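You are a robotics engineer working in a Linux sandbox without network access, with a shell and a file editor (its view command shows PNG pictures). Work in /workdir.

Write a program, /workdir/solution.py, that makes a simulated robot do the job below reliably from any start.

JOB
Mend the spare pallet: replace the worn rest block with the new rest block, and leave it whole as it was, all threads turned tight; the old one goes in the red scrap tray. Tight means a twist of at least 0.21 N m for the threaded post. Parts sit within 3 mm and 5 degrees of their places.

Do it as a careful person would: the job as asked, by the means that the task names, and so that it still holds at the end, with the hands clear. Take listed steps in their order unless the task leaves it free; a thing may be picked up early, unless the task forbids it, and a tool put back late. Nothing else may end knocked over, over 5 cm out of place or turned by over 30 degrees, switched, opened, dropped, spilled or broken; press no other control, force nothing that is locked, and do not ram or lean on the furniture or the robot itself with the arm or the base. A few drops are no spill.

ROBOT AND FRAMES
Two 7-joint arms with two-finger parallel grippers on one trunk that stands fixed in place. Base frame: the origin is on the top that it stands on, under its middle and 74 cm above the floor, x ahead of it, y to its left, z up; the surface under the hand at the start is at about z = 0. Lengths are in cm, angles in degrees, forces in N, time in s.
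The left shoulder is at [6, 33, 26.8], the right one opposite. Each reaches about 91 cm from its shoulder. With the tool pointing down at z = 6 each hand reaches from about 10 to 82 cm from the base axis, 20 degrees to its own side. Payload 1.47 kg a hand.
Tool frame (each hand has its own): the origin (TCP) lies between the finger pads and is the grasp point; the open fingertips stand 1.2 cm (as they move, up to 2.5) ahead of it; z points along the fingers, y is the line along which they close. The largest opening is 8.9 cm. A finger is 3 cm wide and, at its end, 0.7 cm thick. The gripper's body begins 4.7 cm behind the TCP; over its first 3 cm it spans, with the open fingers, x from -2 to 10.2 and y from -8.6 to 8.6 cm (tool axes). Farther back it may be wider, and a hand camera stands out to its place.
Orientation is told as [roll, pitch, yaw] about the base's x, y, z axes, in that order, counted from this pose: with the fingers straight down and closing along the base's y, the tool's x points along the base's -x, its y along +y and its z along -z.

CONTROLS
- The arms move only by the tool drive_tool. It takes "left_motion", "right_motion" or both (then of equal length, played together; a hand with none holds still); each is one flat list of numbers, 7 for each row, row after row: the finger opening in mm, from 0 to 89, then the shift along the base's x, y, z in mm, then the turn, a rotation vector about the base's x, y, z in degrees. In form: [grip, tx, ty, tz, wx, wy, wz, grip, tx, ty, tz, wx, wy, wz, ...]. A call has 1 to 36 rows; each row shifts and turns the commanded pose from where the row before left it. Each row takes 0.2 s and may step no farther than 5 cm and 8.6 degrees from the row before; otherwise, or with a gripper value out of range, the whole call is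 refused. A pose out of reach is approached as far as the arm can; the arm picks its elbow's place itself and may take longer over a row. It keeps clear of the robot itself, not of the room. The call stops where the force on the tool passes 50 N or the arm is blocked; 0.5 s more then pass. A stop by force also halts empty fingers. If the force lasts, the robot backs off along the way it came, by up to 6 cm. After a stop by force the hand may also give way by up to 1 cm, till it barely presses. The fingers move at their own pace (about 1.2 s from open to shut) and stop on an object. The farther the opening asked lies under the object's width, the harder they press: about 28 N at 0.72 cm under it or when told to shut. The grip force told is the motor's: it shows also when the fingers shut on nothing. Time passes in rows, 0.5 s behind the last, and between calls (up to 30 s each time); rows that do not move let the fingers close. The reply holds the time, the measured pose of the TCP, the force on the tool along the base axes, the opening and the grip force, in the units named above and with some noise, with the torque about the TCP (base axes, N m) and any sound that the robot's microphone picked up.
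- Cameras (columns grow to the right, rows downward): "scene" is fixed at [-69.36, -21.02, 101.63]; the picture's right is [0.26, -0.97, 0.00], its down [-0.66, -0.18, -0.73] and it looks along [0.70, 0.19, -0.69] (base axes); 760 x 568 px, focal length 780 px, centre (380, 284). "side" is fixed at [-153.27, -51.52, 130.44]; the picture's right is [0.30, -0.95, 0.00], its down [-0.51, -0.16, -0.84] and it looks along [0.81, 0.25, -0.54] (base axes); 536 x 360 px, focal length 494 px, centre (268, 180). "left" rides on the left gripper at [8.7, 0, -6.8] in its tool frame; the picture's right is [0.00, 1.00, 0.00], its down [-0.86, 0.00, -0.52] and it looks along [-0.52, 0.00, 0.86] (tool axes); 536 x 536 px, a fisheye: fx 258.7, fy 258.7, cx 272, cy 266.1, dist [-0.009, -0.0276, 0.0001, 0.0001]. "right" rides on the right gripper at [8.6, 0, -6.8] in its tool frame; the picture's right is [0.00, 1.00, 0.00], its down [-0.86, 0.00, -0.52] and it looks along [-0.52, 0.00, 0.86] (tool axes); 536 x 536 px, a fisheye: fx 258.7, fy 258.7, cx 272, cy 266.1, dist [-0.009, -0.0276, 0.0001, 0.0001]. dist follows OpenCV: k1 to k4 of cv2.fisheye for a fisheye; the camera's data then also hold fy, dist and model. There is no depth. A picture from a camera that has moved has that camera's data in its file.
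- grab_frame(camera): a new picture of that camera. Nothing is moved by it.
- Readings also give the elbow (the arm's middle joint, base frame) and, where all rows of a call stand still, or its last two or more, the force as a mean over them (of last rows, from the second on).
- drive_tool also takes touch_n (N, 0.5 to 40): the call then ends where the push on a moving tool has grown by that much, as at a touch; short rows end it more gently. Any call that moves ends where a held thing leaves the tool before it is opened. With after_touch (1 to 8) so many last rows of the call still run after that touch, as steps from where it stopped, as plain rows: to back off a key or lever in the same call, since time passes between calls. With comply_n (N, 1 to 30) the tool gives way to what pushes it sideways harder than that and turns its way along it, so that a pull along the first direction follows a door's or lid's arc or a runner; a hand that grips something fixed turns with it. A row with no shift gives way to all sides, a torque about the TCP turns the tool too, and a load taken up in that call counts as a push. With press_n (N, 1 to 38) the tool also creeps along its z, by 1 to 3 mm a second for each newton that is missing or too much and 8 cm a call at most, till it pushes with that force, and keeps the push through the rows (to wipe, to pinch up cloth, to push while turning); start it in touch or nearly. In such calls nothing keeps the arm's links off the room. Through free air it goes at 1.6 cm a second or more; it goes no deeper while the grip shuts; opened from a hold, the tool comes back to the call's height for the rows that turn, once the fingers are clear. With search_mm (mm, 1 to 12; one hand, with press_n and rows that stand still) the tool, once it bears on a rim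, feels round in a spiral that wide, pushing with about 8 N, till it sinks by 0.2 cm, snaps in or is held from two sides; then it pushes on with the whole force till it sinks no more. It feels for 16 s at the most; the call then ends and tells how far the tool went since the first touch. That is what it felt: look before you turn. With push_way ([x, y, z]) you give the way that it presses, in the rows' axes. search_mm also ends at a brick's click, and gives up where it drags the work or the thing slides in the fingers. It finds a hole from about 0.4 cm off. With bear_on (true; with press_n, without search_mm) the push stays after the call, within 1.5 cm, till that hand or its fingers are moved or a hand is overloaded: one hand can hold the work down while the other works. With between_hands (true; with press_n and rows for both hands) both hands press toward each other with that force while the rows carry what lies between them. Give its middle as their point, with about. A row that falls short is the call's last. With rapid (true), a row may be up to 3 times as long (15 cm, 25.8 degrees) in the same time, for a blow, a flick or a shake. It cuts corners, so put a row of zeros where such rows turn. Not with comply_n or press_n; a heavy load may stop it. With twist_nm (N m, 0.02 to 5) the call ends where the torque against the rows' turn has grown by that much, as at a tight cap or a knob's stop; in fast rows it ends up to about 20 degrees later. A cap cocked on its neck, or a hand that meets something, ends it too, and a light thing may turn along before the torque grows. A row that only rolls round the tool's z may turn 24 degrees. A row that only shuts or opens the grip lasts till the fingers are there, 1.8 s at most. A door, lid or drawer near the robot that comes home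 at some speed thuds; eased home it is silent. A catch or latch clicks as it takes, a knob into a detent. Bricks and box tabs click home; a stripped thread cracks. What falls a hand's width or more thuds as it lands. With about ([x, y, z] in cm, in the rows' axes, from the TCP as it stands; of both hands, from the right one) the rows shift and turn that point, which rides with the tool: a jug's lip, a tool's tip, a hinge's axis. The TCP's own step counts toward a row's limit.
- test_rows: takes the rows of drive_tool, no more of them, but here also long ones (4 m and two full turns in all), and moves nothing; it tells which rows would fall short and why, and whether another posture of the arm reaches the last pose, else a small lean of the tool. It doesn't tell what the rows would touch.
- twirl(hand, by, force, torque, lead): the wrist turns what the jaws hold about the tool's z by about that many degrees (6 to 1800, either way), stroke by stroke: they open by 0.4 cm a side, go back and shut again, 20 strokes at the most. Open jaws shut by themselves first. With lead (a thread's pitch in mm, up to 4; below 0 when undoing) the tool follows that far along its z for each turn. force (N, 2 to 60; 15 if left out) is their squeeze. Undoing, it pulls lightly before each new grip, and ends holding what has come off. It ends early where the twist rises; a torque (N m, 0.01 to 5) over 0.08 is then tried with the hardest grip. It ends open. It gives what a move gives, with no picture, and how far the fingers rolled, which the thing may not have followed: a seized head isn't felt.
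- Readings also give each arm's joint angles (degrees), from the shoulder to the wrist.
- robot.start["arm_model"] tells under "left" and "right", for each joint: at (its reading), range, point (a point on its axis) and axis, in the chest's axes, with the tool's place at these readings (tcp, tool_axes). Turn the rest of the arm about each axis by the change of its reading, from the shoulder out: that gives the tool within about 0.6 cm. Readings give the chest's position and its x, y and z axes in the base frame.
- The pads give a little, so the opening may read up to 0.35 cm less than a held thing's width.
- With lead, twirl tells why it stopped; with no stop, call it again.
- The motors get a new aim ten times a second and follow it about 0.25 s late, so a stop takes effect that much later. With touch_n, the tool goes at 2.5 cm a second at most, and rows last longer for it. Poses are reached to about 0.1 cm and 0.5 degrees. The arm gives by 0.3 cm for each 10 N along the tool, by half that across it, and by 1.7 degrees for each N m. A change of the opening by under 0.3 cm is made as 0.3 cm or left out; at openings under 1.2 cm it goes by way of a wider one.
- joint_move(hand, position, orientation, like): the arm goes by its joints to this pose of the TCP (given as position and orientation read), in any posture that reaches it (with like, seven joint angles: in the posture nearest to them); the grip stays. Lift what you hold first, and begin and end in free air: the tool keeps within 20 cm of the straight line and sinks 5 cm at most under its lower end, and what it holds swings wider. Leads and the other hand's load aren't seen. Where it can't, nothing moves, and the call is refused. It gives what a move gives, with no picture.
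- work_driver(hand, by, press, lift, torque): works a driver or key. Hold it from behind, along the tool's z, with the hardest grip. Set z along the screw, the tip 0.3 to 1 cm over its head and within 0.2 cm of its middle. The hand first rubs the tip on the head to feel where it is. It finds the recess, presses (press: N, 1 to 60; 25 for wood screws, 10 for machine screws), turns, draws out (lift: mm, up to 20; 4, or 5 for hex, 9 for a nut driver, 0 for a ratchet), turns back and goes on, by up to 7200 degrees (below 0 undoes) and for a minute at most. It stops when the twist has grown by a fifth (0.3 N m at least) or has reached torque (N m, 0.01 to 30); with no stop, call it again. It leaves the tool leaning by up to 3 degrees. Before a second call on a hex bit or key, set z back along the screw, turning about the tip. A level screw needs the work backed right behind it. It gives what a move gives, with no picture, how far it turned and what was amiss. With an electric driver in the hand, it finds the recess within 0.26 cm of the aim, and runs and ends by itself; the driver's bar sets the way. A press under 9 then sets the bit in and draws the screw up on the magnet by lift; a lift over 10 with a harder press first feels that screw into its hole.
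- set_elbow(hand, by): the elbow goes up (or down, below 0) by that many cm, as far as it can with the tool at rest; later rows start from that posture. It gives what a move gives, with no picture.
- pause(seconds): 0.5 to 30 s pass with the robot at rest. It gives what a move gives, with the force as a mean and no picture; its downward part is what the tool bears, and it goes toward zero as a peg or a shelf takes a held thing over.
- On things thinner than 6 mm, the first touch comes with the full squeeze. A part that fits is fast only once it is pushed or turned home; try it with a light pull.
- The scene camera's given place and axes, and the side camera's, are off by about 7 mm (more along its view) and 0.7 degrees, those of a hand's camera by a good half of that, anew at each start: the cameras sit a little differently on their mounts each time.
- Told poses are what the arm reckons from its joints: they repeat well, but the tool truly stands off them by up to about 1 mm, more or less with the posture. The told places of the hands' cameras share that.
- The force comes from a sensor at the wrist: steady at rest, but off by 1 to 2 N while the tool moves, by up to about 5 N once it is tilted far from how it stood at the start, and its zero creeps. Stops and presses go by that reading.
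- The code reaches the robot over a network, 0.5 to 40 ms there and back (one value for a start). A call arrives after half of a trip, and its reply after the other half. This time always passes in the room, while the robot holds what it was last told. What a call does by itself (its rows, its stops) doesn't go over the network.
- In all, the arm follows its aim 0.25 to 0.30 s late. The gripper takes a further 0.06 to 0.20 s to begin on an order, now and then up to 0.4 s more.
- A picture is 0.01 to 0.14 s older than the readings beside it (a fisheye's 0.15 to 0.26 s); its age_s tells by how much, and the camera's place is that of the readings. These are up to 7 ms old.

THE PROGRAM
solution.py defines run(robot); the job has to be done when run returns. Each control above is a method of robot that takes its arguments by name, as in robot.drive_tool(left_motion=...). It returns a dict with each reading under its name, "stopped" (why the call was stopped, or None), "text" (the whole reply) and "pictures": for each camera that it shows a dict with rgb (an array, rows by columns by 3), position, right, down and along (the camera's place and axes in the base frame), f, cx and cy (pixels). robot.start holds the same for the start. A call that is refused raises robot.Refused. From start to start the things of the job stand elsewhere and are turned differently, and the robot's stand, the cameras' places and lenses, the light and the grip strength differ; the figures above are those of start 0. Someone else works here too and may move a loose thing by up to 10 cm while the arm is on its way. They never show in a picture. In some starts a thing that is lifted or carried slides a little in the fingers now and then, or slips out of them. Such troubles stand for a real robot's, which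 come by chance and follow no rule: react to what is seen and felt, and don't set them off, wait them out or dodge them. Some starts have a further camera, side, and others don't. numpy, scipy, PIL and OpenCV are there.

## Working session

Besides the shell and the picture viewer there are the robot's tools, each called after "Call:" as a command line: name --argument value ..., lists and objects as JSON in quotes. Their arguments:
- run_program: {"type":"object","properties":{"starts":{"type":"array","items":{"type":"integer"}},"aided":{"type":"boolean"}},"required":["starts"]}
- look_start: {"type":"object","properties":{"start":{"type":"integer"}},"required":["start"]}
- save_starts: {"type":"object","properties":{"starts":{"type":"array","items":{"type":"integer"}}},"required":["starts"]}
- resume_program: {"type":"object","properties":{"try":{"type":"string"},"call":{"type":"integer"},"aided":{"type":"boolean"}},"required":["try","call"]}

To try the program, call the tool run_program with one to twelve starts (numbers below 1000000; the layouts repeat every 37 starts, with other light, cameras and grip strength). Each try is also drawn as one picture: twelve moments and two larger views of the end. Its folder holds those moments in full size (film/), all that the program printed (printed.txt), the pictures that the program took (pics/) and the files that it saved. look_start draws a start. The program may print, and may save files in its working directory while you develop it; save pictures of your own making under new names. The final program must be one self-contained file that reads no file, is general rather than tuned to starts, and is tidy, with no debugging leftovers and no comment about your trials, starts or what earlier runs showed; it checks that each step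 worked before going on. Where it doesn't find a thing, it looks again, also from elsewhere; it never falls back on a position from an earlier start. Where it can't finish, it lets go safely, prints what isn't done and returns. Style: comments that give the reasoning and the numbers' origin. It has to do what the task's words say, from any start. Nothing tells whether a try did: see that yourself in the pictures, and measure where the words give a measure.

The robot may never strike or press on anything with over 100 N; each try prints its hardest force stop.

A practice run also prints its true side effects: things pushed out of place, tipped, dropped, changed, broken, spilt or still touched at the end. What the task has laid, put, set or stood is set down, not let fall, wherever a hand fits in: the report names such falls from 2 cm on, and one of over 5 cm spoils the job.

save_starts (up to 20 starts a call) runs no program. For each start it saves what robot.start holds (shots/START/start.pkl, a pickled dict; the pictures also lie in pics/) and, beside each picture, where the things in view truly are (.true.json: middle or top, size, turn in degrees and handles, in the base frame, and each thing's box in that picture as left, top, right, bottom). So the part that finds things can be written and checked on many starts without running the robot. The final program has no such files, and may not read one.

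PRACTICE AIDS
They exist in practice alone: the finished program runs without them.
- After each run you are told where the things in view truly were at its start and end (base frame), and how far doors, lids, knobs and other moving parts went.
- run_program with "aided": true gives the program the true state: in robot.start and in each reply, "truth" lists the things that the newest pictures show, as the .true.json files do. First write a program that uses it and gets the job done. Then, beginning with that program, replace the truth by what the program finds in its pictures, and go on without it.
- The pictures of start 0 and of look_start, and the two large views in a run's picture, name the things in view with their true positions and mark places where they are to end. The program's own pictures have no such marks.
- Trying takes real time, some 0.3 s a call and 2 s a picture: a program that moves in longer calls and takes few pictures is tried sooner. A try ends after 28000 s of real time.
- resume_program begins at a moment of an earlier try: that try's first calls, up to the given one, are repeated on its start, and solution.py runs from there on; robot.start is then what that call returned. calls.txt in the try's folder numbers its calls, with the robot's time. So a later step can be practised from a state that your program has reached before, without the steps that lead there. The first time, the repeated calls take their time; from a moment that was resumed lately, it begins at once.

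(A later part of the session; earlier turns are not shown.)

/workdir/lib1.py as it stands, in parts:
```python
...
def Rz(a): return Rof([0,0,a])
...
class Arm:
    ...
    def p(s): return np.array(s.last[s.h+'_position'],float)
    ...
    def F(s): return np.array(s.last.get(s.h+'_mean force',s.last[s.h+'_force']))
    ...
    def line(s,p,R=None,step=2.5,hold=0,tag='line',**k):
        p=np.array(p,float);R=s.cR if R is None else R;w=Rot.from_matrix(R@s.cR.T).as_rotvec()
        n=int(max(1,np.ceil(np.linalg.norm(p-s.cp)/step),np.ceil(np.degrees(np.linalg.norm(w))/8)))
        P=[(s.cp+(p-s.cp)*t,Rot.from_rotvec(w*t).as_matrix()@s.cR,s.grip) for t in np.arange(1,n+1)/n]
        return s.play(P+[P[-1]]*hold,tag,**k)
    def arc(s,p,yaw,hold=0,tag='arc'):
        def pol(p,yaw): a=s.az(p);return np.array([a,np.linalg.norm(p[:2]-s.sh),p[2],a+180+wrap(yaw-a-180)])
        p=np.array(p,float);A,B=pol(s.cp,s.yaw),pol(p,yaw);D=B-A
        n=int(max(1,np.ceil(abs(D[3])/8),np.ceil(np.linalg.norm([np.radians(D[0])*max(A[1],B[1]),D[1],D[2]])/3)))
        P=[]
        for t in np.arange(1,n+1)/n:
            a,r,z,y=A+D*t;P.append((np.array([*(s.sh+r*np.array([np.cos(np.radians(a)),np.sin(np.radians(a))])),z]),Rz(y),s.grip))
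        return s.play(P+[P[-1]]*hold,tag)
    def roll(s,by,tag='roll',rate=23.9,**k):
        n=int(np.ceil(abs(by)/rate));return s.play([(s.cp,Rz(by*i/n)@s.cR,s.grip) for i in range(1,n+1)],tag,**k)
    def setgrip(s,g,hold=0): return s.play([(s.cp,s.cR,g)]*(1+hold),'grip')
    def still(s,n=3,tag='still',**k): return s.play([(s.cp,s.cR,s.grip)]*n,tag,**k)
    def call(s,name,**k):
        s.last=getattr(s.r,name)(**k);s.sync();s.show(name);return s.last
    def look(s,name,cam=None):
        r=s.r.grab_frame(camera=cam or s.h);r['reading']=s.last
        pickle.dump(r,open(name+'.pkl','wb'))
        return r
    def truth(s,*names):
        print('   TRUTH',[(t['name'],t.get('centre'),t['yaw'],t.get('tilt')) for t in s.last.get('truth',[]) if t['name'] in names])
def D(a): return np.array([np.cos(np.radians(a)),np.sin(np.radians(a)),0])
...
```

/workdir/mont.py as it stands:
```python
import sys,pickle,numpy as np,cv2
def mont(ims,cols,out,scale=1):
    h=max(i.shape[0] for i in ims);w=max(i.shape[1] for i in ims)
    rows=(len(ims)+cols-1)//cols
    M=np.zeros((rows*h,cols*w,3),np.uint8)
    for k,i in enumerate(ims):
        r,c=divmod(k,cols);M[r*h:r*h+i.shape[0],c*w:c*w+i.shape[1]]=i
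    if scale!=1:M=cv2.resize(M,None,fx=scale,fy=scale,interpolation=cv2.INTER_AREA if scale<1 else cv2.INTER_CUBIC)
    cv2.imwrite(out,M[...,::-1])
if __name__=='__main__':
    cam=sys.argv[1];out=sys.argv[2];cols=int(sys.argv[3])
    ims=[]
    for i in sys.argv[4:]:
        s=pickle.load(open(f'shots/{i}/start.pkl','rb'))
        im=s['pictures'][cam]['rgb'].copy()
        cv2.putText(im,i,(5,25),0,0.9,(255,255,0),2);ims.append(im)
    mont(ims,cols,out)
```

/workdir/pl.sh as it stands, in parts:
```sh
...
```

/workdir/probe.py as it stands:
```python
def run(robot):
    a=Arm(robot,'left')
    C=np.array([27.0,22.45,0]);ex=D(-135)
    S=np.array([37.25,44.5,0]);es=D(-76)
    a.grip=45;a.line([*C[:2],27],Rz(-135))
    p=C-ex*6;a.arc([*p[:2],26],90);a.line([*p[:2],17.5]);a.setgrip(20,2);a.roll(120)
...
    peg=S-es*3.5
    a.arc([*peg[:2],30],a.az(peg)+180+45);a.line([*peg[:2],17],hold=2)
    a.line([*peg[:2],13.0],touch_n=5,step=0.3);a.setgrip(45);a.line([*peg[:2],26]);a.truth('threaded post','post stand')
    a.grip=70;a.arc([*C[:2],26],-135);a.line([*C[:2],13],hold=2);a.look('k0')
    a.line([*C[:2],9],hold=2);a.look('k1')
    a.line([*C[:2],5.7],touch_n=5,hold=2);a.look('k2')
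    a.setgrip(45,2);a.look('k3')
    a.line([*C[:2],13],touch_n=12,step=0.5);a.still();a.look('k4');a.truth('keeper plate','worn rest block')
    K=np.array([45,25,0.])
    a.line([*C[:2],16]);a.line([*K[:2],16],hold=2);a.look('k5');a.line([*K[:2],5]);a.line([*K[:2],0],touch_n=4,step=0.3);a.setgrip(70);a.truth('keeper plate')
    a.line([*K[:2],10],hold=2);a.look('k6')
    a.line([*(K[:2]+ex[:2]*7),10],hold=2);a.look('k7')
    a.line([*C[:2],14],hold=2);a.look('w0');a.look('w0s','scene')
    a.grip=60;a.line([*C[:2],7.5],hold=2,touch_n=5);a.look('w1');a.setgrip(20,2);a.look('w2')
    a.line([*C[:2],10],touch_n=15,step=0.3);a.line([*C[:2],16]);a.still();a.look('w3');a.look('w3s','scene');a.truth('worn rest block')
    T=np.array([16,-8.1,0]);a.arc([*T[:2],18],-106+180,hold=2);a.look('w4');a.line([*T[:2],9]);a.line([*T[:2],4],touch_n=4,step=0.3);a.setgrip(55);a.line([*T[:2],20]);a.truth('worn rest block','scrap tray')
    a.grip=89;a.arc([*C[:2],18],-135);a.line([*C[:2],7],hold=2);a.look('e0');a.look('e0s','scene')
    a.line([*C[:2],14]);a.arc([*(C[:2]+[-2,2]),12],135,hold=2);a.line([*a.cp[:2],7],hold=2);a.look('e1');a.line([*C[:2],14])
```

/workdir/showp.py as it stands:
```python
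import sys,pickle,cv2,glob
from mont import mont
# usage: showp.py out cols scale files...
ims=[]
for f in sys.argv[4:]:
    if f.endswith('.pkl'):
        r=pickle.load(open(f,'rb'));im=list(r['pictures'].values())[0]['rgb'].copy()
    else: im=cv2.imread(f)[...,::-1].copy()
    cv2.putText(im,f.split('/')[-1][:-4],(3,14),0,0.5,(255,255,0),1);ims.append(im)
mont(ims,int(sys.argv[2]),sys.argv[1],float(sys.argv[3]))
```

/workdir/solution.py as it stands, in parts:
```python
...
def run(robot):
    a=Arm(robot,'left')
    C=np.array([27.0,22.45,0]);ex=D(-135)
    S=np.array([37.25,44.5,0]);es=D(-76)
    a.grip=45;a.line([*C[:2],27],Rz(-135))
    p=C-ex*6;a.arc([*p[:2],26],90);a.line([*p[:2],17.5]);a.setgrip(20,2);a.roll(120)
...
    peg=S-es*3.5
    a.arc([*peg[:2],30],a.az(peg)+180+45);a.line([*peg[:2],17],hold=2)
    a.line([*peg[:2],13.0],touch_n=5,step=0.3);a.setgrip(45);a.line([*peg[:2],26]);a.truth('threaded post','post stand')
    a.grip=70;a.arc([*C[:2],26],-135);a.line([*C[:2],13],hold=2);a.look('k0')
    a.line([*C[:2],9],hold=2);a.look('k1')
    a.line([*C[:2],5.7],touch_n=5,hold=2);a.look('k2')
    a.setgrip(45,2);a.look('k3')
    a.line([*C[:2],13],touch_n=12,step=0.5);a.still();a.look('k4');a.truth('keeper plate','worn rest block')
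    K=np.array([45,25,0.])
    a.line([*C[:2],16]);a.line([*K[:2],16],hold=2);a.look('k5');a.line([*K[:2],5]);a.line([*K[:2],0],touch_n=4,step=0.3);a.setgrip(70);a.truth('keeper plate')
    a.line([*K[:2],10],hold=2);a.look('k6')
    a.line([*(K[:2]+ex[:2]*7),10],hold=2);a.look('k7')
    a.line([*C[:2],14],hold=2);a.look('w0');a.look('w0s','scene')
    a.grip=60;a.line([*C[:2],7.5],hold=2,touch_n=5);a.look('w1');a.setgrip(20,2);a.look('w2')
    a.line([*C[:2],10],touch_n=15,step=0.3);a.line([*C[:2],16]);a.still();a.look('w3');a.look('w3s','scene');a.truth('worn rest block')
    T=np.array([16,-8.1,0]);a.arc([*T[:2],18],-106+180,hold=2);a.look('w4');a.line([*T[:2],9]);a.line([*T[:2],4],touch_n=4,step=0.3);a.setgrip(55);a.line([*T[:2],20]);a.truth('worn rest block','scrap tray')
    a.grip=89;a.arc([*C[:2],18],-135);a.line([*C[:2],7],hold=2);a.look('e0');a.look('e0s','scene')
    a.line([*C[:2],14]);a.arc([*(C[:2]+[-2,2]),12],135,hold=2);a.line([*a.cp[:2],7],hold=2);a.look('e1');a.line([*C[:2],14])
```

Call:
resume_program --try "006_start2" --call 124 --aided true

```text
start 2: the program crashed; ended at 222 s after 8 calls; force stops 0; side effects: sp pallet was pushed out of place; sp post is still touched; picture: runs/007_start2/film.png
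truly, at the start (base frame, cm): new rest block middle [1.7, 11.8, 3.3], turned 100.0 degrees; keeper plate middle [27.0, 22.5, 4.1], turned -135.0 degrees; threaded post middle [31.3, 26.7, 11.5], turned -135.0 degrees; threaded post middle [22.8, 18.2, 11.5], turned -135.0 degrees; worn rest block middle [27.0, 22.5, 5.7], turned -135.0 degrees; red scrap tray top [16.0, -8.1, 0.4], turned -106.0 degrees; post stand middle [37.3, 44.5, 1.5], turned -166.0 degrees; spare pallet middle [30.7, 18.8, 3.0], turned -135.0 degrees
truly, at the end (base frame, cm): new rest block middle [1.7, 11.8, 3.3], turned 100.0 degrees; keeper plate middle [22.3, 24.4, 6.7], turned -119.0 degrees; threaded post middle [25.9, 28.8, 14.9], turned 36.0 degrees; threaded post middle [38.0, 41.0, 8.1], turned -32.0 degrees; worn rest block middle [22.4, 24.2, 8.3], turned -119.0 degrees; red scrap tray top [16.0, -8.1, 0.4], turned -106.0 degrees; spare pallet middle [26.7, 22.0, 5.0], turned -119.0 degrees; post stand middle [37.2, 44.5, 1.5], turned -166.0 degrees; leaflet middle [58.0, 4.4, 13.3], turned -137.0 degrees; scrap tray middle [16.0, -8.1, 2.5], turned -106.0 degrees
line t 213.2 [26.97, 22.53, 27.05] [0.0, -0.3, -135.2] F [ 0.2 -0.1  0.8] T [0.01, 0.02, 0.0] w 4.44 0.2 q [10, -51, 11, 149, 9, 82, 61]   
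arc t 215.0 [31.26, 26.72, 25.92] [0.0, -0.5, 179.8] F [-0.2  0.2  0.4] T [-0.03, -0.02, 0.0] w 4.44 0.0 q [19, -44, -4, 148, -2, 76, 16]   
line t 216.3 [31.23, 26.79, 17.39] [-0.2, -0.4, 180.0] F [-0.7 -0.2 -0.2] T [0.03, -0.09, 0.02] w 4.44 0.0 q [19, -40, -5, 160, -4, 61, 17]   
grip t 218.1 [31.23, 26.7, 17.45] [-0.2, -0.2, 179.9] F [-0.45 -2.01  0.19] T [-0.03, -0.06, 0.0] w 2.97 25.2 q [19, -41, -5, 160, -4, 60, 17]   
line t 219.2 [31.23, 26.69, 17.45] [-0.2, -0.2, 179.9] F [ 0.4 -0.4  0.2] T [-0.04, -0.01, -0.01] w 2.97 25.4 q [19, -41, -5, 160, -4, 60, 17] STOP stopped in row 3 (left hand): the force on the tool changed by as much as was asked; the commanded pose now lies on the row's line, as far along as the tool got 
still t 220.3 [31.23, 26.69, 17.45] [-0.2, -0.2, 179.9] F [ 0.42 -0.19  0.19] T [-0.05, 0.0, -0.01] w 2.97 25.5 q [19, -41, -5, 160, -4, 60, 17]   
line t 222.1 [26.52, 28.14, 20.57] [-5.8, -9.8, 179.8] F [  0.2   6.9 -27.9] T [0.22, -0.12, -0.06] w 2.97 26.8 q [18, -44, -2, 155, -4, 80, 18] STOP stopped in row 6 (left hand): the arm was blocked; the commanded pose is now the measured one ['stops so far: 1']
   TRUTH [('threaded post', [25.8, 28.8, 14.9], 36.0, 8), ('threaded post', [38.0, 41.0, 8.1], -32.0, 0)]
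Traceback (most recent call last):
  File "solution.py", line 68, in run
    a.arc([*peg[:2],30],a.az(peg)+180+45);a.line([*peg[:2],17],hold=2)
    ~~~~~^^^^^^^^^^^^^^^^^^^^^^^^^^^^^^^^
  File "solution.py", line 45, in arc
    return s.play(P+[P[-1]]*hold,tag)
           ~~~~~~^^^^^^^^^^^^^^^^^^^^
  File "solution.py", line 30, in play
    s.last=s.r.drive_tool(**{s.h+'_motion':[float(x) for x in rows]},**k)
           ~~~~~~~~~~~~~~^^^^^^^^^^^^^^^^^^^^^^^^^^^^^^^^^^^^^^^^^^^^^^^^
Refused: row 1 steps farther than a row can; nothing moved
```

```bash
cd /workdir; d=$(ls -d runs/* | tail -1); echo $d; cat $d/printed.txt | sed 's/, / /g; s/q \[[^]]*\]//; s/; the commanded.*//' | grep -v '^arc' | head -36 | cut -c1-200;  python3 showp.py v/a.png 3 1.15 $d/{k0,k2,k4,k7,w0,w2,w3,e0,e1}.pkl
```

```text
runs/007_start2
line t 213.2 [26.97 22.53 27.05] [0.0 -0.3 -135.2] F [ 0.2 -0.1  0.8] T [0.01 0.02 0.0] w 4.44 0.2    
line t 216.3 [31.23 26.79 17.39] [-0.2 -0.4 180.0] F [-0.7 -0.2 -0.2] T [0.03 -0.09 0.02] w 4.44 0.0    
grip t 218.1 [31.23 26.7 17.45] [-0.2 -0.2 179.9] F [-0.45 -2.01  0.19] T [-0.03 -0.06 0.0] w 2.97 25.2    
line t 219.2 [31.23 26.69 17.45] [-0.2 -0.2 179.9] F [ 0.4 -0.4  0.2] T [-0.04 -0.01 -0.01] w 2.97 25.4  STOP stopped in row 3 (left hand): the force on the tool changed by as much as was asked
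still t 220.3 [31.23 26.69 17.45] [-0.2 -0.2 179.9] F [ 0.42 -0.19  0.19] T [-0.05 0.0 -0.01] w 2.97 25.5    
line t 222.1 [26.52 28.14 20.57] [-5.8 -9.8 179.8] F [  0.2   6.9 -27.9] T [0.22 -0.12 -0.06] w 2.97 26.8  STOP stopped in row 6 (left hand): the arm was blocked
   TRUTH [('threaded post' [25.8 28.8 14.9] 36.0 8) ('threaded post' [38.0 41.0 8.1] -32.0 0)]
Traceback (most recent call last):
  File "solution.py" line 68 in run
    a.arc([*peg[:2],30],a.az(peg)+180+45);a.line([*peg[:2],17],hold=2)
    ~~~~~^^^^^^^^^^^^^^^^^^^^^^^^^^^^^^^^
  File "solution.py" line 45 in arc
    return s.play(P+[P[-1]]*hold,tag)
           ~~~~~~^^^^^^^^^^^^^^^^^^^^
  File "solution.py" line 30 in play
    s.last=s.r.drive_tool(**{s.h+'_motion':[float(x) for x in rows]},**k)
           ~~~~~~~~~~~~~~^^^^^^^^^^^^^^^^^^^^^^^^^^^^^^^^^^^^^^^^^^^^^^^^
Refused: row 1 steps farther than a row can; nothing movedTraceback (most recent call last):
  File "/workdir/showp.py", line 7, in <module>
    r=pickle.load(open(f,'rb'));im=list(r['pictures'].values())[0]['rgb'].copy()
                  ~~~~^^^^^^^^
FileNotFoundError: [Errno 2] No such file or directory: 'runs/007_start2/k0.pkl'
```

View /workdir/v/a.png

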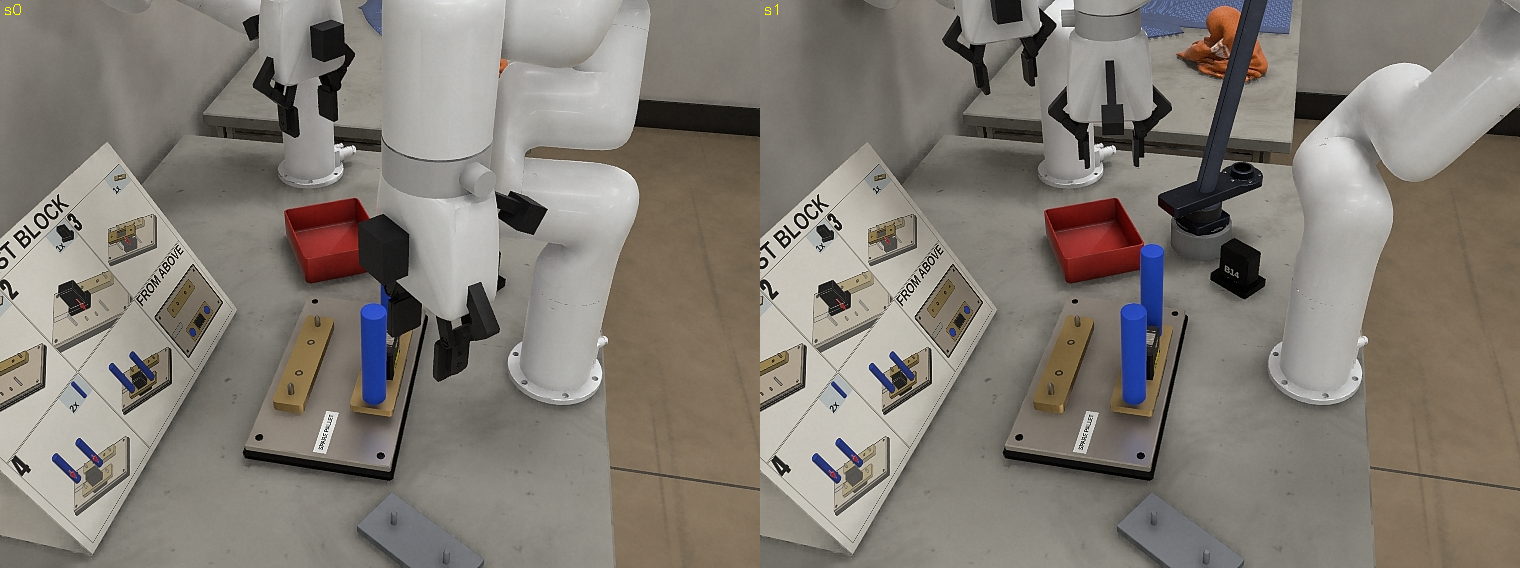

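```bash
cd /workdir; python3 - <<'E'
s=open('probe.py').read()
s=s.replace("""a.arc([*p[:2],26],180);a.line([*p[:2],17.5]);a.setgrip(20,2)
    a.line(a.cp+Z*2,step=0.3,touch_n=10);a.still();""","""a.arc([*p[:2],26],90);a.line([*p[:2],17.5]);a.setgrip(20,2);a.roll(120)
    assert not a.line(a.cp+Z*2,step=0.3,touch_n=12)['stopped'];a.still();""")
open('probe.py','w').write(s)
E
cat lib1.py probe.py > solution.py
cat > pl.sh <<'E'
#!/bin/bash
# compact view of the newest run's log
d=${1:-$(ls -d /workdir/runs/* | tail -1)}
sed 's/, / /g; s/q \[[^]]*\]//; s/; the commanded.*//; s/stopped in row/row/; s/the force on the tool changed by as much as was asked/touch/; s/(left hand)//; s/(right hand)//; s/  */ /g' $d/printed.txt
E
chmod +x pl.sh; rm -f v/a.png
```

```text
(no output)
```

Call:
resume_program --try "006_start2" --call 124 --aided true

```text
start 2: the program crashed; ended at 223 s after 6 calls; force stops 0; side effects: sp post is still touched; picture: runs/008_start2/film.png
truly, at the start (base frame, cm): new rest block middle [1.7, 11.8, 3.3], turned 100.0 degrees; keeper plate middle [27.0, 22.5, 4.1], turned -135.0 degrees; threaded post middle [31.3, 26.7, 11.5], turned -135.0 degrees; threaded post middle [22.8, 18.2, 11.5], turned -135.0 degrees; worn rest block middle [27.0, 22.5, 5.7], turned -135.0 degrees; red scrap tray top [16.0, -8.1, 0.4], turned -106.0 degrees; post stand middle [37.3, 44.5, 1.5], turned -166.0 degrees; spare pallet middle [30.7, 18.8, 3.0], turned -135.0 degrees
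truly, at the end (base frame, cm): new rest block middle [1.7, 11.8, 3.3], turned 100.0 degrees; keeper plate middle [27.0, 22.5, 4.1], turned -135.0 degrees; threaded post middle [31.2, 26.7, 12.0], turned 42.0 degrees; threaded post middle [38.0, 41.0, 8.1], turned -32.0 degrees; worn rest block middle [27.0, 22.5, 5.7], turned -135.0 degrees; red scrap tray top [16.0, -8.1, 0.4], turned -106.0 degrees; spare pallet middle [30.7, 18.8, 3.0], turned -135.0 degrees; post stand middle [37.2, 44.5, 1.5], turned -166.0 degrees; leaflet middle [58.0, 4.4, 13.3], turned -137.0 degrees; scrap tray middle [16.0, -8.1, 2.5], turned -106.0 degrees
line t 213.2 [26.96, 22.52, 27.05] [0.0, -0.3, -135.2] F [ 0.2 -0.1  0.8] T [0.01, 0.02, 0.0] w 4.44 0.1 q [10, -51, 11, 149, 9, 82, 61]   
arc t 217.2 [31.27, 26.74, 25.93] [0.0, -0.2, 90.1] F [0.1 0.  0.5] T [0.0, 0.0, 0.0] w 4.44 0.0 q [45, -49, -23, 148, -17, 79, -57]   
line t 218.7 [31.26, 26.74, 17.43] [0.1, -0.2, 90.1] F [0.2 0.2 0.2] T [-0.04, 0.03, 0.0] w 4.44 0.0 q [43, -45, -27, 160, -21, 64, -57]   
grip t 220.4 [31.27, 26.73, 17.45] [0.1, -0.2, 90.1] F [0.17 0.34 0.17] T [-0.02, 0.04, 0.01] w 2.97 25.5 q [43, -45, -27, 160, -21, 64, -57]   
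roll t 222.2 [31.33, 26.74, 17.53] [-0.1, -0.1, -150.4] F [0.2 1.7 2.8] T [0.08, 0.03, -0.33] w 2.92 26.3 q [17, -40, -3, 160, -2, 60, 45]   
line t 223.4 [31.3, 26.75, 17.53] [-0.1, -0.2, -150.0] F [-0.3  0.5  0.2] T [-0.04, -0.05, 0.0] w 2.92 25.6 q [17, -41, -3, 160, -2, 60, 46] STOP stopped in row 3 (left hand): the force on the tool changed by as much as was asked; the commanded pose now lies on the row's line, as far along as the tool got 
Traceback (most recent call last):
  File "solution.py", line 66, in run
    assert not a.line(a.cp+Z*2,step=0.3,touch_n=12)['stopped'];a.still();a.line([*a.cp[:2],30]);a.truth('threaded post')
           ^^^^^^^^^^^^^^^^^^^^^^^^^^^^^^^^^^^^^^^^^^^^^^^^^^^
AssertionError
```

```bash
cd /workdir; d=$(ls -d runs/* | tail -1); echo $d; ./pl.sh | grep -v '^arc' | head -36 | cut -c1-170;  python3 showp.py v/a.png 3 1.15 $d/{k0,k2,k4,k7,w0,w2,w3,e0,e1}.pkl
```

```text
runs/008_start2
line t 213.2 [26.96 22.52 27.05] [0.0 -0.3 -135.2] F [ 0.2 -0.1 0.8] T [0.01 0.02 0.0] w 4.44 0.1 
line t 218.7 [31.26 26.74 17.43] [0.1 -0.2 90.1] F [0.2 0.2 0.2] T [-0.04 0.03 0.0] w 4.44 0.0 
grip t 220.4 [31.27 26.73 17.45] [0.1 -0.2 90.1] F [0.17 0.34 0.17] T [-0.02 0.04 0.01] w 2.97 25.5 
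roll t 222.2 [31.33 26.74 17.53] [-0.1 -0.1 -150.4] F [0.2 1.7 2.8] T [0.08 0.03 -0.33] w 2.92 26.3 
line t 223.4 [31.3 26.75 17.53] [-0.1 -0.2 -150.0] F [-0.3 0.5 0.2] T [-0.04 -0.05 0.0] w 2.92 25.6 STOP row 3 : touch
Traceback (most recent call last):
 File "solution.py" line 66 in run
 assert not a.line(a.cp+Z*2,step=0.3,touch_n=12)['stopped'];a.still();a.line([*a.cp[:2],30]);a.truth('threaded post')
 ^^^^^^^^^^^^^^^^^^^^^^^^^^^^^^^^^^^^^^^^^^^^^^^^^^^
AssertionErrorTraceback (most recent call last):
  File "/workdir/showp.py", line 7, in <module>
    r=pickle.load(open(f,'rb'));im=list(r['pictures'].values())[0]['rgb'].copy()
                  ~~~~^^^^^^^^
FileNotFoundError: [Errno 2] No such file or directory: 'runs/008_start2/k0.pkl'
```

View /workdir/v/a.png

```text
The path /workdir/v/a.png does not exist. Please provide a valid path.
```

```bash
cd /workdir; cp probe.py probe_dis.py; cat > probe.py <<'E'
def run(robot):
    a=Arm(robot,'left')
    C=np.array([27.0,22.45,0]);ex=D(-135)
    a.grip=45;a.line([*C[:2],27],Rz(-135))
    p=C-ex*6;a.arc([*p[:2],26],180);a.line([*p[:2],17.5]);a.setgrip(20,2);a.look('a');a.truth('threaded post')
    for by in (-20,-20,-20,-30,30,30,30,30,30):
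        a.roll(by,rate=10);a.still();a.truth('threaded post')
    r=a.line(a.cp+Z*0.4,step=0.2);a.still();a.truth('threaded post')
    if a.F[2]<-4:
        a.roll(40,rate=10);a.still();a.truth('threaded post')
        a.line(a.cp-Z*0.4,step=0.2)
        a.call('twirl',hand='left',by=-360,force=40,lead=-1.25);a.look('b');a.still();a.truth('threaded post')
E
cat lib1.py probe.py > solution.py
```

```text
(no output)
```

Call:
resume_program --try "006_start2" --call 124 --aided true

```text
start 2: the program ran to its end; ended at 243 s after 25 calls; force stops 0; side effects: sp post is still touched; picture: runs/009_start2/film.png
truly, at the start (base frame, cm): new rest block middle [1.7, 11.8, 3.3], turned 100.0 degrees; keeper plate middle [27.0, 22.5, 4.1], turned -135.0 degrees; threaded post middle [31.3, 26.7, 11.5], turned -135.0 degrees; threaded post middle [22.8, 18.2, 11.5], turned -135.0 degrees; worn rest block middle [27.0, 22.5, 5.7], turned -135.0 degrees; red scrap tray top [16.0, -8.1, 0.4], turned -106.0 degrees; post stand middle [37.3, 44.5, 1.5], turned -166.0 degrees; spare pallet middle [30.7, 18.8, 3.0], turned -135.0 degrees
truly, at the end (base frame, cm): new rest block middle [1.7, 11.8, 3.3], turned 100.0 degrees; keeper plate middle [27.0, 22.5, 4.1], turned -135.0 degrees; threaded post middle [31.3, 26.8, 12.4], turned 97.0 degrees; threaded post middle [38.0, 41.0, 8.1], turned -32.0 degrees; worn rest block middle [27.0, 22.5, 5.7], turned -135.0 degrees; red scrap tray top [16.0, -8.1, 0.4], turned -106.0 degrees; spare pallet middle [30.7, 18.8, 3.0], turned -135.0 degrees; post stand middle [37.2, 44.5, 1.5], turned -166.0 degrees; leaflet middle [58.0, 4.4, 13.3], turned -137.0 degrees; scrap tray middle [16.0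, -8.1, 2.5], turned -106.0 degrees
, 63, -60]   
   TRUTH [('threaded post', [31.2, 26.7, 12.0], -53.0, 0), ('threaded post', [38.0, 41.0, 8.1], -32.0, 0)]
roll t 229.4 [31.24, 26.73, 17.42] [-0.1, -0.4, 119.9] F [ 0.8 -0.7 -0.1] T [0.01, 0.01, 0.04] w 2.97 25.3 q [32, -42, -17, 160, -13, 62, -34]   
still t 230.6 [31.24, 26.73, 17.42] [-0.1, -0.4, 119.8] F [ 0.78 -0.72 -0.12] T [-0.01, 0.03, 0.03] w 2.97 25.9 q [32, -42, -17, 160, -13, 62, -34]   
   TRUTH [('threaded post', [31.3, 26.7, 12.0], -23.0, 0), ('threaded post', [38.0, 41.0, 8.1], -32.0, 0)]
roll t 231.7 [31.24, 26.72, 17.43] [-0.1, -0.4, 150.0] F [ 0.  -1.1  0.1] T [0.06, -0.05, 0.01] w 2.97 25.7 q [25, -41, -10, 160, -8, 61, -9]   
still t 232.8 [31.24, 26.73, 17.43] [-0.1, -0.4, 149.9] F [ 0.1  -1.12 -0.13] T [0.04, -0.04, 0.03] w 2.97 25.1 q [25, -41, -10, 160, -8, 61, -9]   
   TRUTH [('threaded post', [31.3, 26.7, 12.0], 7.0, 0), ('threaded post', [38.0, 41.0, 8.1], -32.0, 0)]
roll t 234.0 [31.24, 26.72, 17.44] [0.0, -0.4, 179.9] F [-1.2 -3.8  0.8] T [0.0, -0.01, -0.03] w 2.97 25.4 q [18, -40, -4, 160, -3, 61, 16]   
still t 235.1 [31.24, 26.72, 17.45] [0.0, -0.4, 179.9] F [-1.06 -3.55  0.77] T [-0.03, 0.01, -0.01] w 2.97 25.0 q [18, -40, -4, 160, -3, 61, 16]   
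   TRUTH [('threaded post', [31.3, 26.7, 12.0], 37.0, 0), ('threaded post', [38.0, 41.0, 8.1], -32.0, 0)]
roll t 236.4 [31.3, 26.76, 17.64] [-0.1, -0.5, -150.2] F [-0.7 -1.  -0.7] T [-0.02, 0.03, 0.01] w 2.97 25.6 q [12, -40, 1, 160, 1, 61, 42]   
still t 238.4 [31.27, 26.78, 17.49] [-0.1, -0.5, -150.3] F [-0.24 -0.43 -0.81] T [0.0, 0.0, 0.01] w 2.97 25.5 q [12, -40, 1, 160, 1, 61, 42]   
   TRUTH [('threaded post', [31.3, 26.8, 12.0], 67.0, 0), ('threaded post', [38.0, 41.0, 8.1], -32.0, 0)]
roll t 239.5 [31.27, 26.77, 17.47] [-0.1, -0.4, -120.2] F [ 0.   0.1 -0.7] T [-0.01, 0.01, 0.0] w 2.97 25.3 q [5, -41, 8, 160, 6, 61, 68]   
still t 240.7 [31.27, 26.77, 17.46] [-0.2, -0.4, -120.3] F [-0.02  0.07 -0.71] T [-0.01, -0.03, 0.0] w 2.97 25.3 q [5, -41, 8, 160, 6, 61, 68]   
   TRUTH [('threaded post', [31.3, 26.8, 12.0], 97.0, 0), ('threaded post', [38.0, 41.0, 8.1], -32.0, 0)]
line t 241.6 [31.27, 26.76, 17.89] [-0.2, -0.4, -120.3] F [-0.2  0.1 -0.9] T [-0.02, -0.04, 0.0] w 2.97 25.9 q [5, -41, 8, 160, 6, 62, 68]   
still t 242.8 [31.27, 26.76, 17.88] [-0.2, -0.4, -120.3] F [-0.24  0.18 -0.84] T [-0.03, -0.03, 0.0] w 2.97 25.3 q [5, -41, 8, 160, 6, 62, 68]   
   TRUTH [('threaded post', [31.3, 26.8, 12.4], 97.0, 0), ('threaded post', [38.0, 41.0, 8.1], -32.0, 0)]
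```

```bash
cd /workdir; ./pl.sh | grep -v '^arc\|^roll' | head -36 | cut -c1-170
```

```text
line t 213.2 [26.99 22.51 26.99] [-0.2 -0.3 -134.9] F [0.3 0. 0.6] T [0.0 0.02 0.0] w 4.44 0.1 
line t 216.3 [31.27 26.75 17.46] [-0.1 -0.4 -179.8] F [-0.5 -0.3 0. ] T [0.04 -0.06 0.02] w 4.44 0.0 
grip t 218.1 [31.24 26.71 17.44] [-0.1 -0.3 -179.9] F [-0.45 -1.59 0.08] T [-0.01 -0.05 0.0] w 2.97 25.4 
 TRUTH [('threaded post' [31.3 26.7 12.0] 37.0 0) ('threaded post' [38.0 41.0 8.1] -32.0 0)]
still t 220.2 [31.24 26.72 17.44] [-0.1 -0.3 160.0] F [ 0.11 -0.55 0.68] T [0.05 0.05 0.01] w 2.97 25.5 
 TRUTH [('threaded post' [31.3 26.7 12.0] 17.0 0) ('threaded post' [38.0 41.0 8.1] -32.0 0)]
still t 222.3 [31.24 26.72 17.43] [-0.2 -0.3 140.1] F [-0.29 0.42 0.56] T [-0.02 -0.03 0.0] w 2.97 25.4 
 TRUTH [('threaded post' [31.3 26.7 12.0] -3.0 0) ('threaded post' [38.0 41.0 8.1] -32.0 0)]
still t 224.4 [31.24 26.73 17.42] [-0.2 -0.3 120.0] F [-0.16 0.76 0.09] T [-0.02 -0.08 -0.04] w 2.97 24.9 
 TRUTH [('threaded post' [31.3 26.7 12.0] -23.0 0) ('threaded post' [38.0 41.0 8.1] -32.0 0)]
still t 227.5 [31.25 26.74 17.41] [-0.2 -0.4 90.1] F [ 1.32 -0.26 -2.77] T [0.0 0.0 -0.02] w 2.97 25.4 
 TRUTH [('threaded post' [31.2 26.7 12.0] -53.0 0) ('threaded post' [38.0 41.0 8.1] -32.0 0)]
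still t 230.6 [31.24 26.73 17.42] [-0.1 -0.4 119.8] F [ 0.78 -0.72 -0.12] T [-0.01 0.03 0.03] w 2.97 25.9 
 TRUTH [('threaded post' [31.3 26.7 12.0] -23.0 0) ('threaded post' [38.0 41.0 8.1] -32.0 0)]
still t 232.8 [31.24 26.73 17.43] [-0.1 -0.4 149.9] F [ 0.1 -1.12 -0.13] T [0.04 -0.04 0.03] w 2.97 25.1 
 TRUTH [('threaded post' [31.3 26.7 12.0] 7.0 0) ('threaded post' [38.0 41.0 8.1] -32.0 0)]
still t 235.1 [31.24 26.72 17.45] [0.0 -0.4 179.9] F [-1.06 -3.55 0.77] T [-0.03 0.01 -0.01] w 2.97 25.0 
 TRUTH [('threaded post' [31.3 26.7 12.0] 37.0 0) ('threaded post' [38.0 41.0 8.1] -32.0 0)]
still t 238.4 [31.27 26.78 17.49] [-0.1 -0.5 -150.3] F [-0.24 -0.43 -0.81] T [0.0 0.0 0.01] w 2.97 25.5 
 TRUTH [('threaded post' [31.3 26.8 12.0] 67.0 0) ('threaded post' [38.0 41.0 8.1] -32.0 0)]
still t 240.7 [31.27 26.77 17.46] [-0.2 -0.4 -120.3] F [-0.02 0.07 -0.71] T [-0.01 -0.03 0.0] w 2.97 25.3 
 TRUTH [('threaded post' [31.3 26.8 12.0] 97.0 0) ('threaded post' [38.0 41.0 8.1] -32.0 0)]
line t 241.6 [31.27 26.76 17.89] [-0.2 -0.4 -120.3] F [-0.2 0.1 -0.9] T [-0.02 -0.04 0.0] w 2.97 25.9 
still t 242.8 [31.27 26.76 17.88] [-0.2 -0.4 -120.3] F [-0.24 0.18 -0.84] T [-0.03 -0.03 0.0] w 2.97 25.3 
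 TRUTH [('threaded post' [31.3 26.8 12.4] 97.0 0) ('threaded post' [38.0 41.0 8.1] -32.0 0)]
```

```bash
cd /workdir; tail -2 runs/009_start2/calls.txt; python3 - <<'E'
s=open('probe_dis.py').read()
i=s.index("    a.grip=45;a.line([*C[:2],27]");j=s.index("    peg=S-es")
s=s[:i]+"""    a.grip=20;assert not a.line(a.cp+Z*2,step=0.3,touch_n=12)['stopped'];a.line([*a.cp[:2],30]);a.truth('threaded post')\n"""+s[j:]
open('probe.py','w').write(s)
E
cat lib1.py probe.py > solution.py
```

```text
148 241.6 s drive_tool
149 242.8 s drive_tool
```

Call:
resume_program --try "009_start2" --call 149 --aided true

```text
start 2: the program ran to its end; ended at 323 s after 56 calls; force stops 0; side effects: none; picture: runs/010_start2/film.png
truly, at the start (base frame, cm): new rest block middle [1.7, 11.8, 3.3], turned 100.0 degrees; keeper plate middle [27.0, 22.5, 4.1], turned -135.0 degrees; threaded post middle [31.3, 26.7, 11.5], turned -135.0 degrees; threaded post middle [22.8, 18.2, 11.5], turned -135.0 degrees; worn rest block middle [27.0, 22.5, 5.7], turned -135.0 degrees; red scrap tray top [16.0, -8.1, 0.4], turned -106.0 degrees; post stand middle [37.3, 44.5, 1.5], turned -166.0 degrees; spare pallet middle [30.7, 18.8, 3.0], turned -135.0 degrees
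truly, at the end (base frame, cm): new rest block middle [1.7, 11.8, 3.3], turned 100.0 degrees; keeper plate middle [45.3, 25.4, 2.8], turned -135.0 degrees; threaded post middle [36.5, 48.0, 8.1], turned 112.0 degrees; threaded post middle [38.0, 41.0, 8.1], turned -32.0 degrees; worn rest block middle [15.8, -8.3, 3.7], turned 74.0 degrees; red scrap tray top [16.0, -8.1, 0.4], turned -106.0 degrees; spare pallet middle [30.7, 18.8, 3.0], turned -135.0 degrees; post stand middle [37.3, 44.5, 1.5], turned -167.0 degrees; scrap tray middle [16.0, -8.1, 2.5], turned -106.0 degrees; leaflet middle [58.0, 4.4, 13.3], turned -137.0 degrees
 q [14, -34, 16, 174, 14, 39, 62]   
grip t 291.8 [26.89, 22.38, 7.54] [0.0, 0.0, -134.8] F [ 0.47 -0.99  0.21] T [0.01, -0.05, -0.02] w 3.4 27.7 q [14, -34, 17, 174, 14, 39, 62]   
line t 294.1 [26.85, 22.39, 10.07] [0.0, -0.1, -134.8] F [-0.2 -0.1 -1.8] T [0.01, -0.02, 0.0] w 3.4 27.9 q [14, -40, 16, 172, 14, 47, 62]   
line t 295.3 [26.82, 22.41, 16.03] [-0.1, -0.1, -134.8] F [-0.3  0.2 -2.3] T [-0.03, -0.06, 0.0] w 3.4 28.0 q [13, -48, 14, 166, 12, 62, 62]   
still t 296.4 [26.84, 22.4, 16.02] [0.0, -0.1, -134.8] F [-0.41  0.05 -2.18] T [-0.02, -0.08, 0.0] w 3.4 28.1 q [13, -48, 14, 166, 12, 62, 62]   
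   TRUTH [('worn rest block', [26.9, 22.5, 14.2], -135.0, 0)]
arc t 301.2 [15.87, -8.12, 18.14] [0.2, 0.4, 74.3] F [-0.29 -0.17 -1.96] T [-0.03, -0.03, 0.0] w 3.4 27.4 q [52, -6, 24, 132, 4, 54, -32]   
line t 302.6 [15.87, -8.18, 9.14] [0.2, 0.5, 74.3] F [ 0.  -0.7 -1.7] T [0.09, -0.01, 0.0] w 3.4 27.9 q [52, 4, 24, 138, -2, 38, -28]   
line t 305.9 [15.84, -8.15, 5.62] [0.2, 0.4, 74.3] F [-0.5 -0.3 -2.1] T [0.04, -0.07, 0.0] w 3.4 27.7 q [52, 10, 24, 139, -6, 32, -25] STOP stopped in row 14 (left hand): the force on the tool changed by as much as was asked; the commanded pose now lies on the row's line, as far along as the tool got 
grip t 307.1 [15.84, -8.15, 5.62] [0.2, 0.5, 74.3] F [-0.35 -0.23 -0.45] T [0.02, -0.06, 0.0] w 5.52 0.1 q [52, 10, 24, 139, -6, 32, -25]   
line t 309.0 [16.07, -8.05, 20.01] [0.2, 0.5, 74.4] F [-0.4  0.2 -0.1] T [-0.04, -0.07, 0.0] w 5.52 0.1 q [51, -8, 24, 130, 4, 57, -33]   
   TRUTH [('worn rest block', [15.8, -8.3, 3.7], 74.0, 0), ('scrap tray', [16.0, -8.1, 2.5], -106.0, 0)]
arc t 313.3 [27.06, 22.5, 17.9] [0.1, -0.4, -135.1] F [-0.4 -0.3  0.5] T [0.04, -0.06, 0.01] w 8.88 0.0 q [12, -49, 14, 163, 12, 66, 61]   
line t 315.3 [27.05, 22.52, 6.9] [-0.1, -0.2, -135.2] F [ 0.05 -0.5   0.43] T [0.04, -0.04, 0.0] w 8.88 0.1 q [12, -32, 19, 174, 16, 38, 60]   
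line t 316.5 [27.01, 22.46, 13.93] [0.1, -0.2, -135.2] F [ 0.2 -0.2  0.1] T [0.02, 0.02, 0.0] w 8.88 0.0 q [12, -46, 16, 168, 14, 57, 60]   
arc t 319.8 [25.09, 24.46, 11.88] [-0.1, -0.1, 134.9] F [ 0.05 -0.1   0.39] T [0.01, 0.01, 0.0] w 8.88 0.1 q [28, -51, -5, 175, -5, 56, -17]   
line t 321.2 [25.03, 24.48, 6.84] [-0.1, -0.1, 135.0] F [ 0.23 -0.14 -0.09] T [-0.04, -0.04, 0.0] w 8.88 0.1 q [28, -40, -6, 180, -6, 40, -17]   
line t 322.7 [27.07, 22.44, 13.87] [-0.1, -0.1, 134.9] F [-0.4 -0.2 -0.2] T [0.03, -0.06, 0.0] w 8.88 0.1 q [31, -44, -5, 168, -4, 56, -15]
```

```bash
cd /workdir; d=$(ls -d runs/* | tail -1); echo $d; ./pl.sh | grep -v '^arc' | head -34 | cut -c1-170;  python3 showp.py v/a.png 3 1.15 $d/{k0,k2,k4,k7,w0,w2,w3,e0,e1}.pkl
```

```text
runs/010_start2
line t 244.7 [31.26 26.76 19.96] [-0.1 -0.4 -120.3] F [-0.4 -0.2 -0.9] T [0.03 -0.06 0.0] w 2.97 25.0 
line t 246.2 [31.31 26.74 30.02] [-0.2 -0.4 -120.2] F [-0.4 0.2 -1.2] T [-0.03 -0.05 0.0] w 2.97 25.2 
 TRUTH [('threaded post' [31.3 26.8 24.5] 100.0 0) ('threaded post' [38.0 41.0 8.1] -32.0 0)]
line t 250.7 [36.33 47.85 16.99] [0.1 0.4 -108.8] F [-0.15 0.01 -0.94] T [0.02 -0.06 0.01] w 2.97 25.0 
line t 254.1 [36.44 47.91 13.54] [0.0 0.4 -108.8] F [-0.4 0.6 0.8] T [-0.08 0.03 0.0] w 2.97 25.3 STOP row 14 : touch
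grip t 255.2 [36.43 47.91 13.53] [0.0 0.4 -108.8] F [-0.16 0.52 0.55] T [-0.06 -0.01 0.01] w 4.44 0.0 
line t 257.6 [36.34 47.89 25.91] [0.0 0.4 -108.8] F [-0.3 0.3 0. ] T [-0.06 -0.05 -0.01] w 4.44 0.1 
 TRUTH [('threaded post' [36.5 48.0 8.1] 112.0 0) ('threaded post' [38.0 41.0 8.1] -32.0 0) ('post stand' [37.3 44.5 1.5] -167.0 0)]
line t 262.5 [26.99 22.45 12.87] [0.0 -0.1 -134.5] F [ 0.31 0.13 -0.02] T [-0.03 0.01 0.0] w 6.97 0.1 
line t 263.8 [26.99 22.48 8.92] [0.1 -0.2 -135.0] F [ 0.06 -0.05 -0.26] T [0.01 -0.07 0.01] w 6.97 0.1 
line t 266.1 [26.95 22.48 5.65] [0.1 -0.2 -135.0] F [-0.13 0.07 0.15] T [-0.01 -0.03 0.01] w 6.97 0.2 
grip t 267.9 [26.96 22.48 5.66] [0.1 -0.2 -135.0] F [-0.07 0.02 0.42] T [-0.03 -0.06 0.01] w 5.41 24.0 
line t 271.5 [26.95 22.44 12.95] [0.1 -0.2 -135.0] F [-0.1 0.3 -1.6] T [-0.05 -0.02 0.0] w 5.41 24.7 
still t 272.6 [26.93 22.44 12.93] [0.1 -0.2 -135.0] F [-0.12 0.21 -1.52] T [-0.04 -0.03 0.0] w 5.41 24.9 
 TRUTH [('keeper plate' [27.0 22.5 11.4] -135.0 0) ('worn rest block' [27.0 22.5 5.7] -135.0 0)]
line t 273.6 [27.01 22.51 15.96] [0.1 -0.2 -134.9] F [ 0. -0.3 -1.7] T [0.05 0.0 0.0] w 5.41 24.6 
line t 276.9 [45.01 24.99 15.99] [0.1 -0.2 -135.0] F [-0.26 -0.2 -1.87] T [0.0 -0.03 0.0] w 5.41 24.9 
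line t 278.5 [44.94 25.04 5.04] [0.1 -0.2 -135.0] F [ 0.4 1. -1.2] T [-0.02 -0.05 0.0] w 5.41 25.3 
line t 279.8 [45.04 25.03 4.64] [0.0 -0.5 -135.0] F [ 0.6 0.4 -0.9] T [-0.04 0.03 0.01] w 5.41 25.1 STOP row 4 : touch
grip t 280.9 [44.98 24.94 4.65] [0.0 -0.5 -135.0] F [ 0.21 -0.01 -0.37] T [0.06 -0.01 0.0] w 7.04 0.2 
 TRUTH [('keeper plate' [45.3 25.3 2.8] -135.0 17)]
line t 282.5 [44.93 24.95 10.0] [0.1 -0.5 -135.0] F [-0.22 0.1 0.05] T [-0.02 0.0 0.0] w 7.04 0.1 
line t 284.1 [39.93 20.02 9.97] [0.0 0.0 -134.8] F [-0.65 -0.03 0.34] T [-0.05 -0.06 0.0] w 7.04 0.1 
line t 286.2 [26.89 22.43 14.0] [0.0 -0.1 -134.8] F [-0.8 0.05 0.1 ] T [0.01 -0.01 0.01] w 7.04 0.1 
line t 289.8 [26.85 22.41 7.53] [0.0 -0.1 -134.8] F [-0.01 -0.37 0.26] T [0.07 -0.02 0.0] w 5.96 0.2 
grip t 291.8 [26.89 22.38 7.54] [0.0 0.0 -134.8] F [ 0.47 -0.99 0.21] T [0.01 -0.05 -0.02] w 3.4 27.7 
line t 294.1 [26.85 22.39 10.07] [0.0 -0.1 -134.8] F [-0.2 -0.1 -1.8] T [0.01 -0.02 0.0] w 3.4 27.9 
line t 295.3 [26.82 22.41 16.03] [-0.1 -0.1 -134.8] F [-0.3 0.2 -2.3] T [-0.03 -0.06 0.0] w 3.4 28.0 
still t 296.4 [26.84 22.4 16.02] [0.0 -0.1 -134.8] F [-0.41 0.05 -2.18] T [-0.02 -0.08 0.0] w 3.4 28.1 
 TRUTH [('worn rest block' [26.9 22.5 14.2] -135.0 0)]
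line t 302.6 [15.87 -8.18 9.14] [0.2 0.5 74.3] F [ 0. -0.7 -1.7] T [0.09 -0.01 0.0] w 3.4 27.9 
line t 305.9 [15.84 -8.15 5.62] [0.2 0.4 74.3] F [-0.5 -0.3 -2.1] T [0.04 -0.07 0.0] w 3.4 27.7 STOP row 14 : touch
grip t 307.1 [15.84 -8.15 5.62] [0.2 0.5 74.3] F [-0.35 -0.23 -0.45] T [0.02 -0.06 0.0] w 5.52 0.1 
line t 309.0 [16.07 -8.05 20.01] [0.2 0.5 74.4] F [-0.4 0.2 -0.1] T [-0.04 -0.07 0.0] w 5.52 0.1 
```

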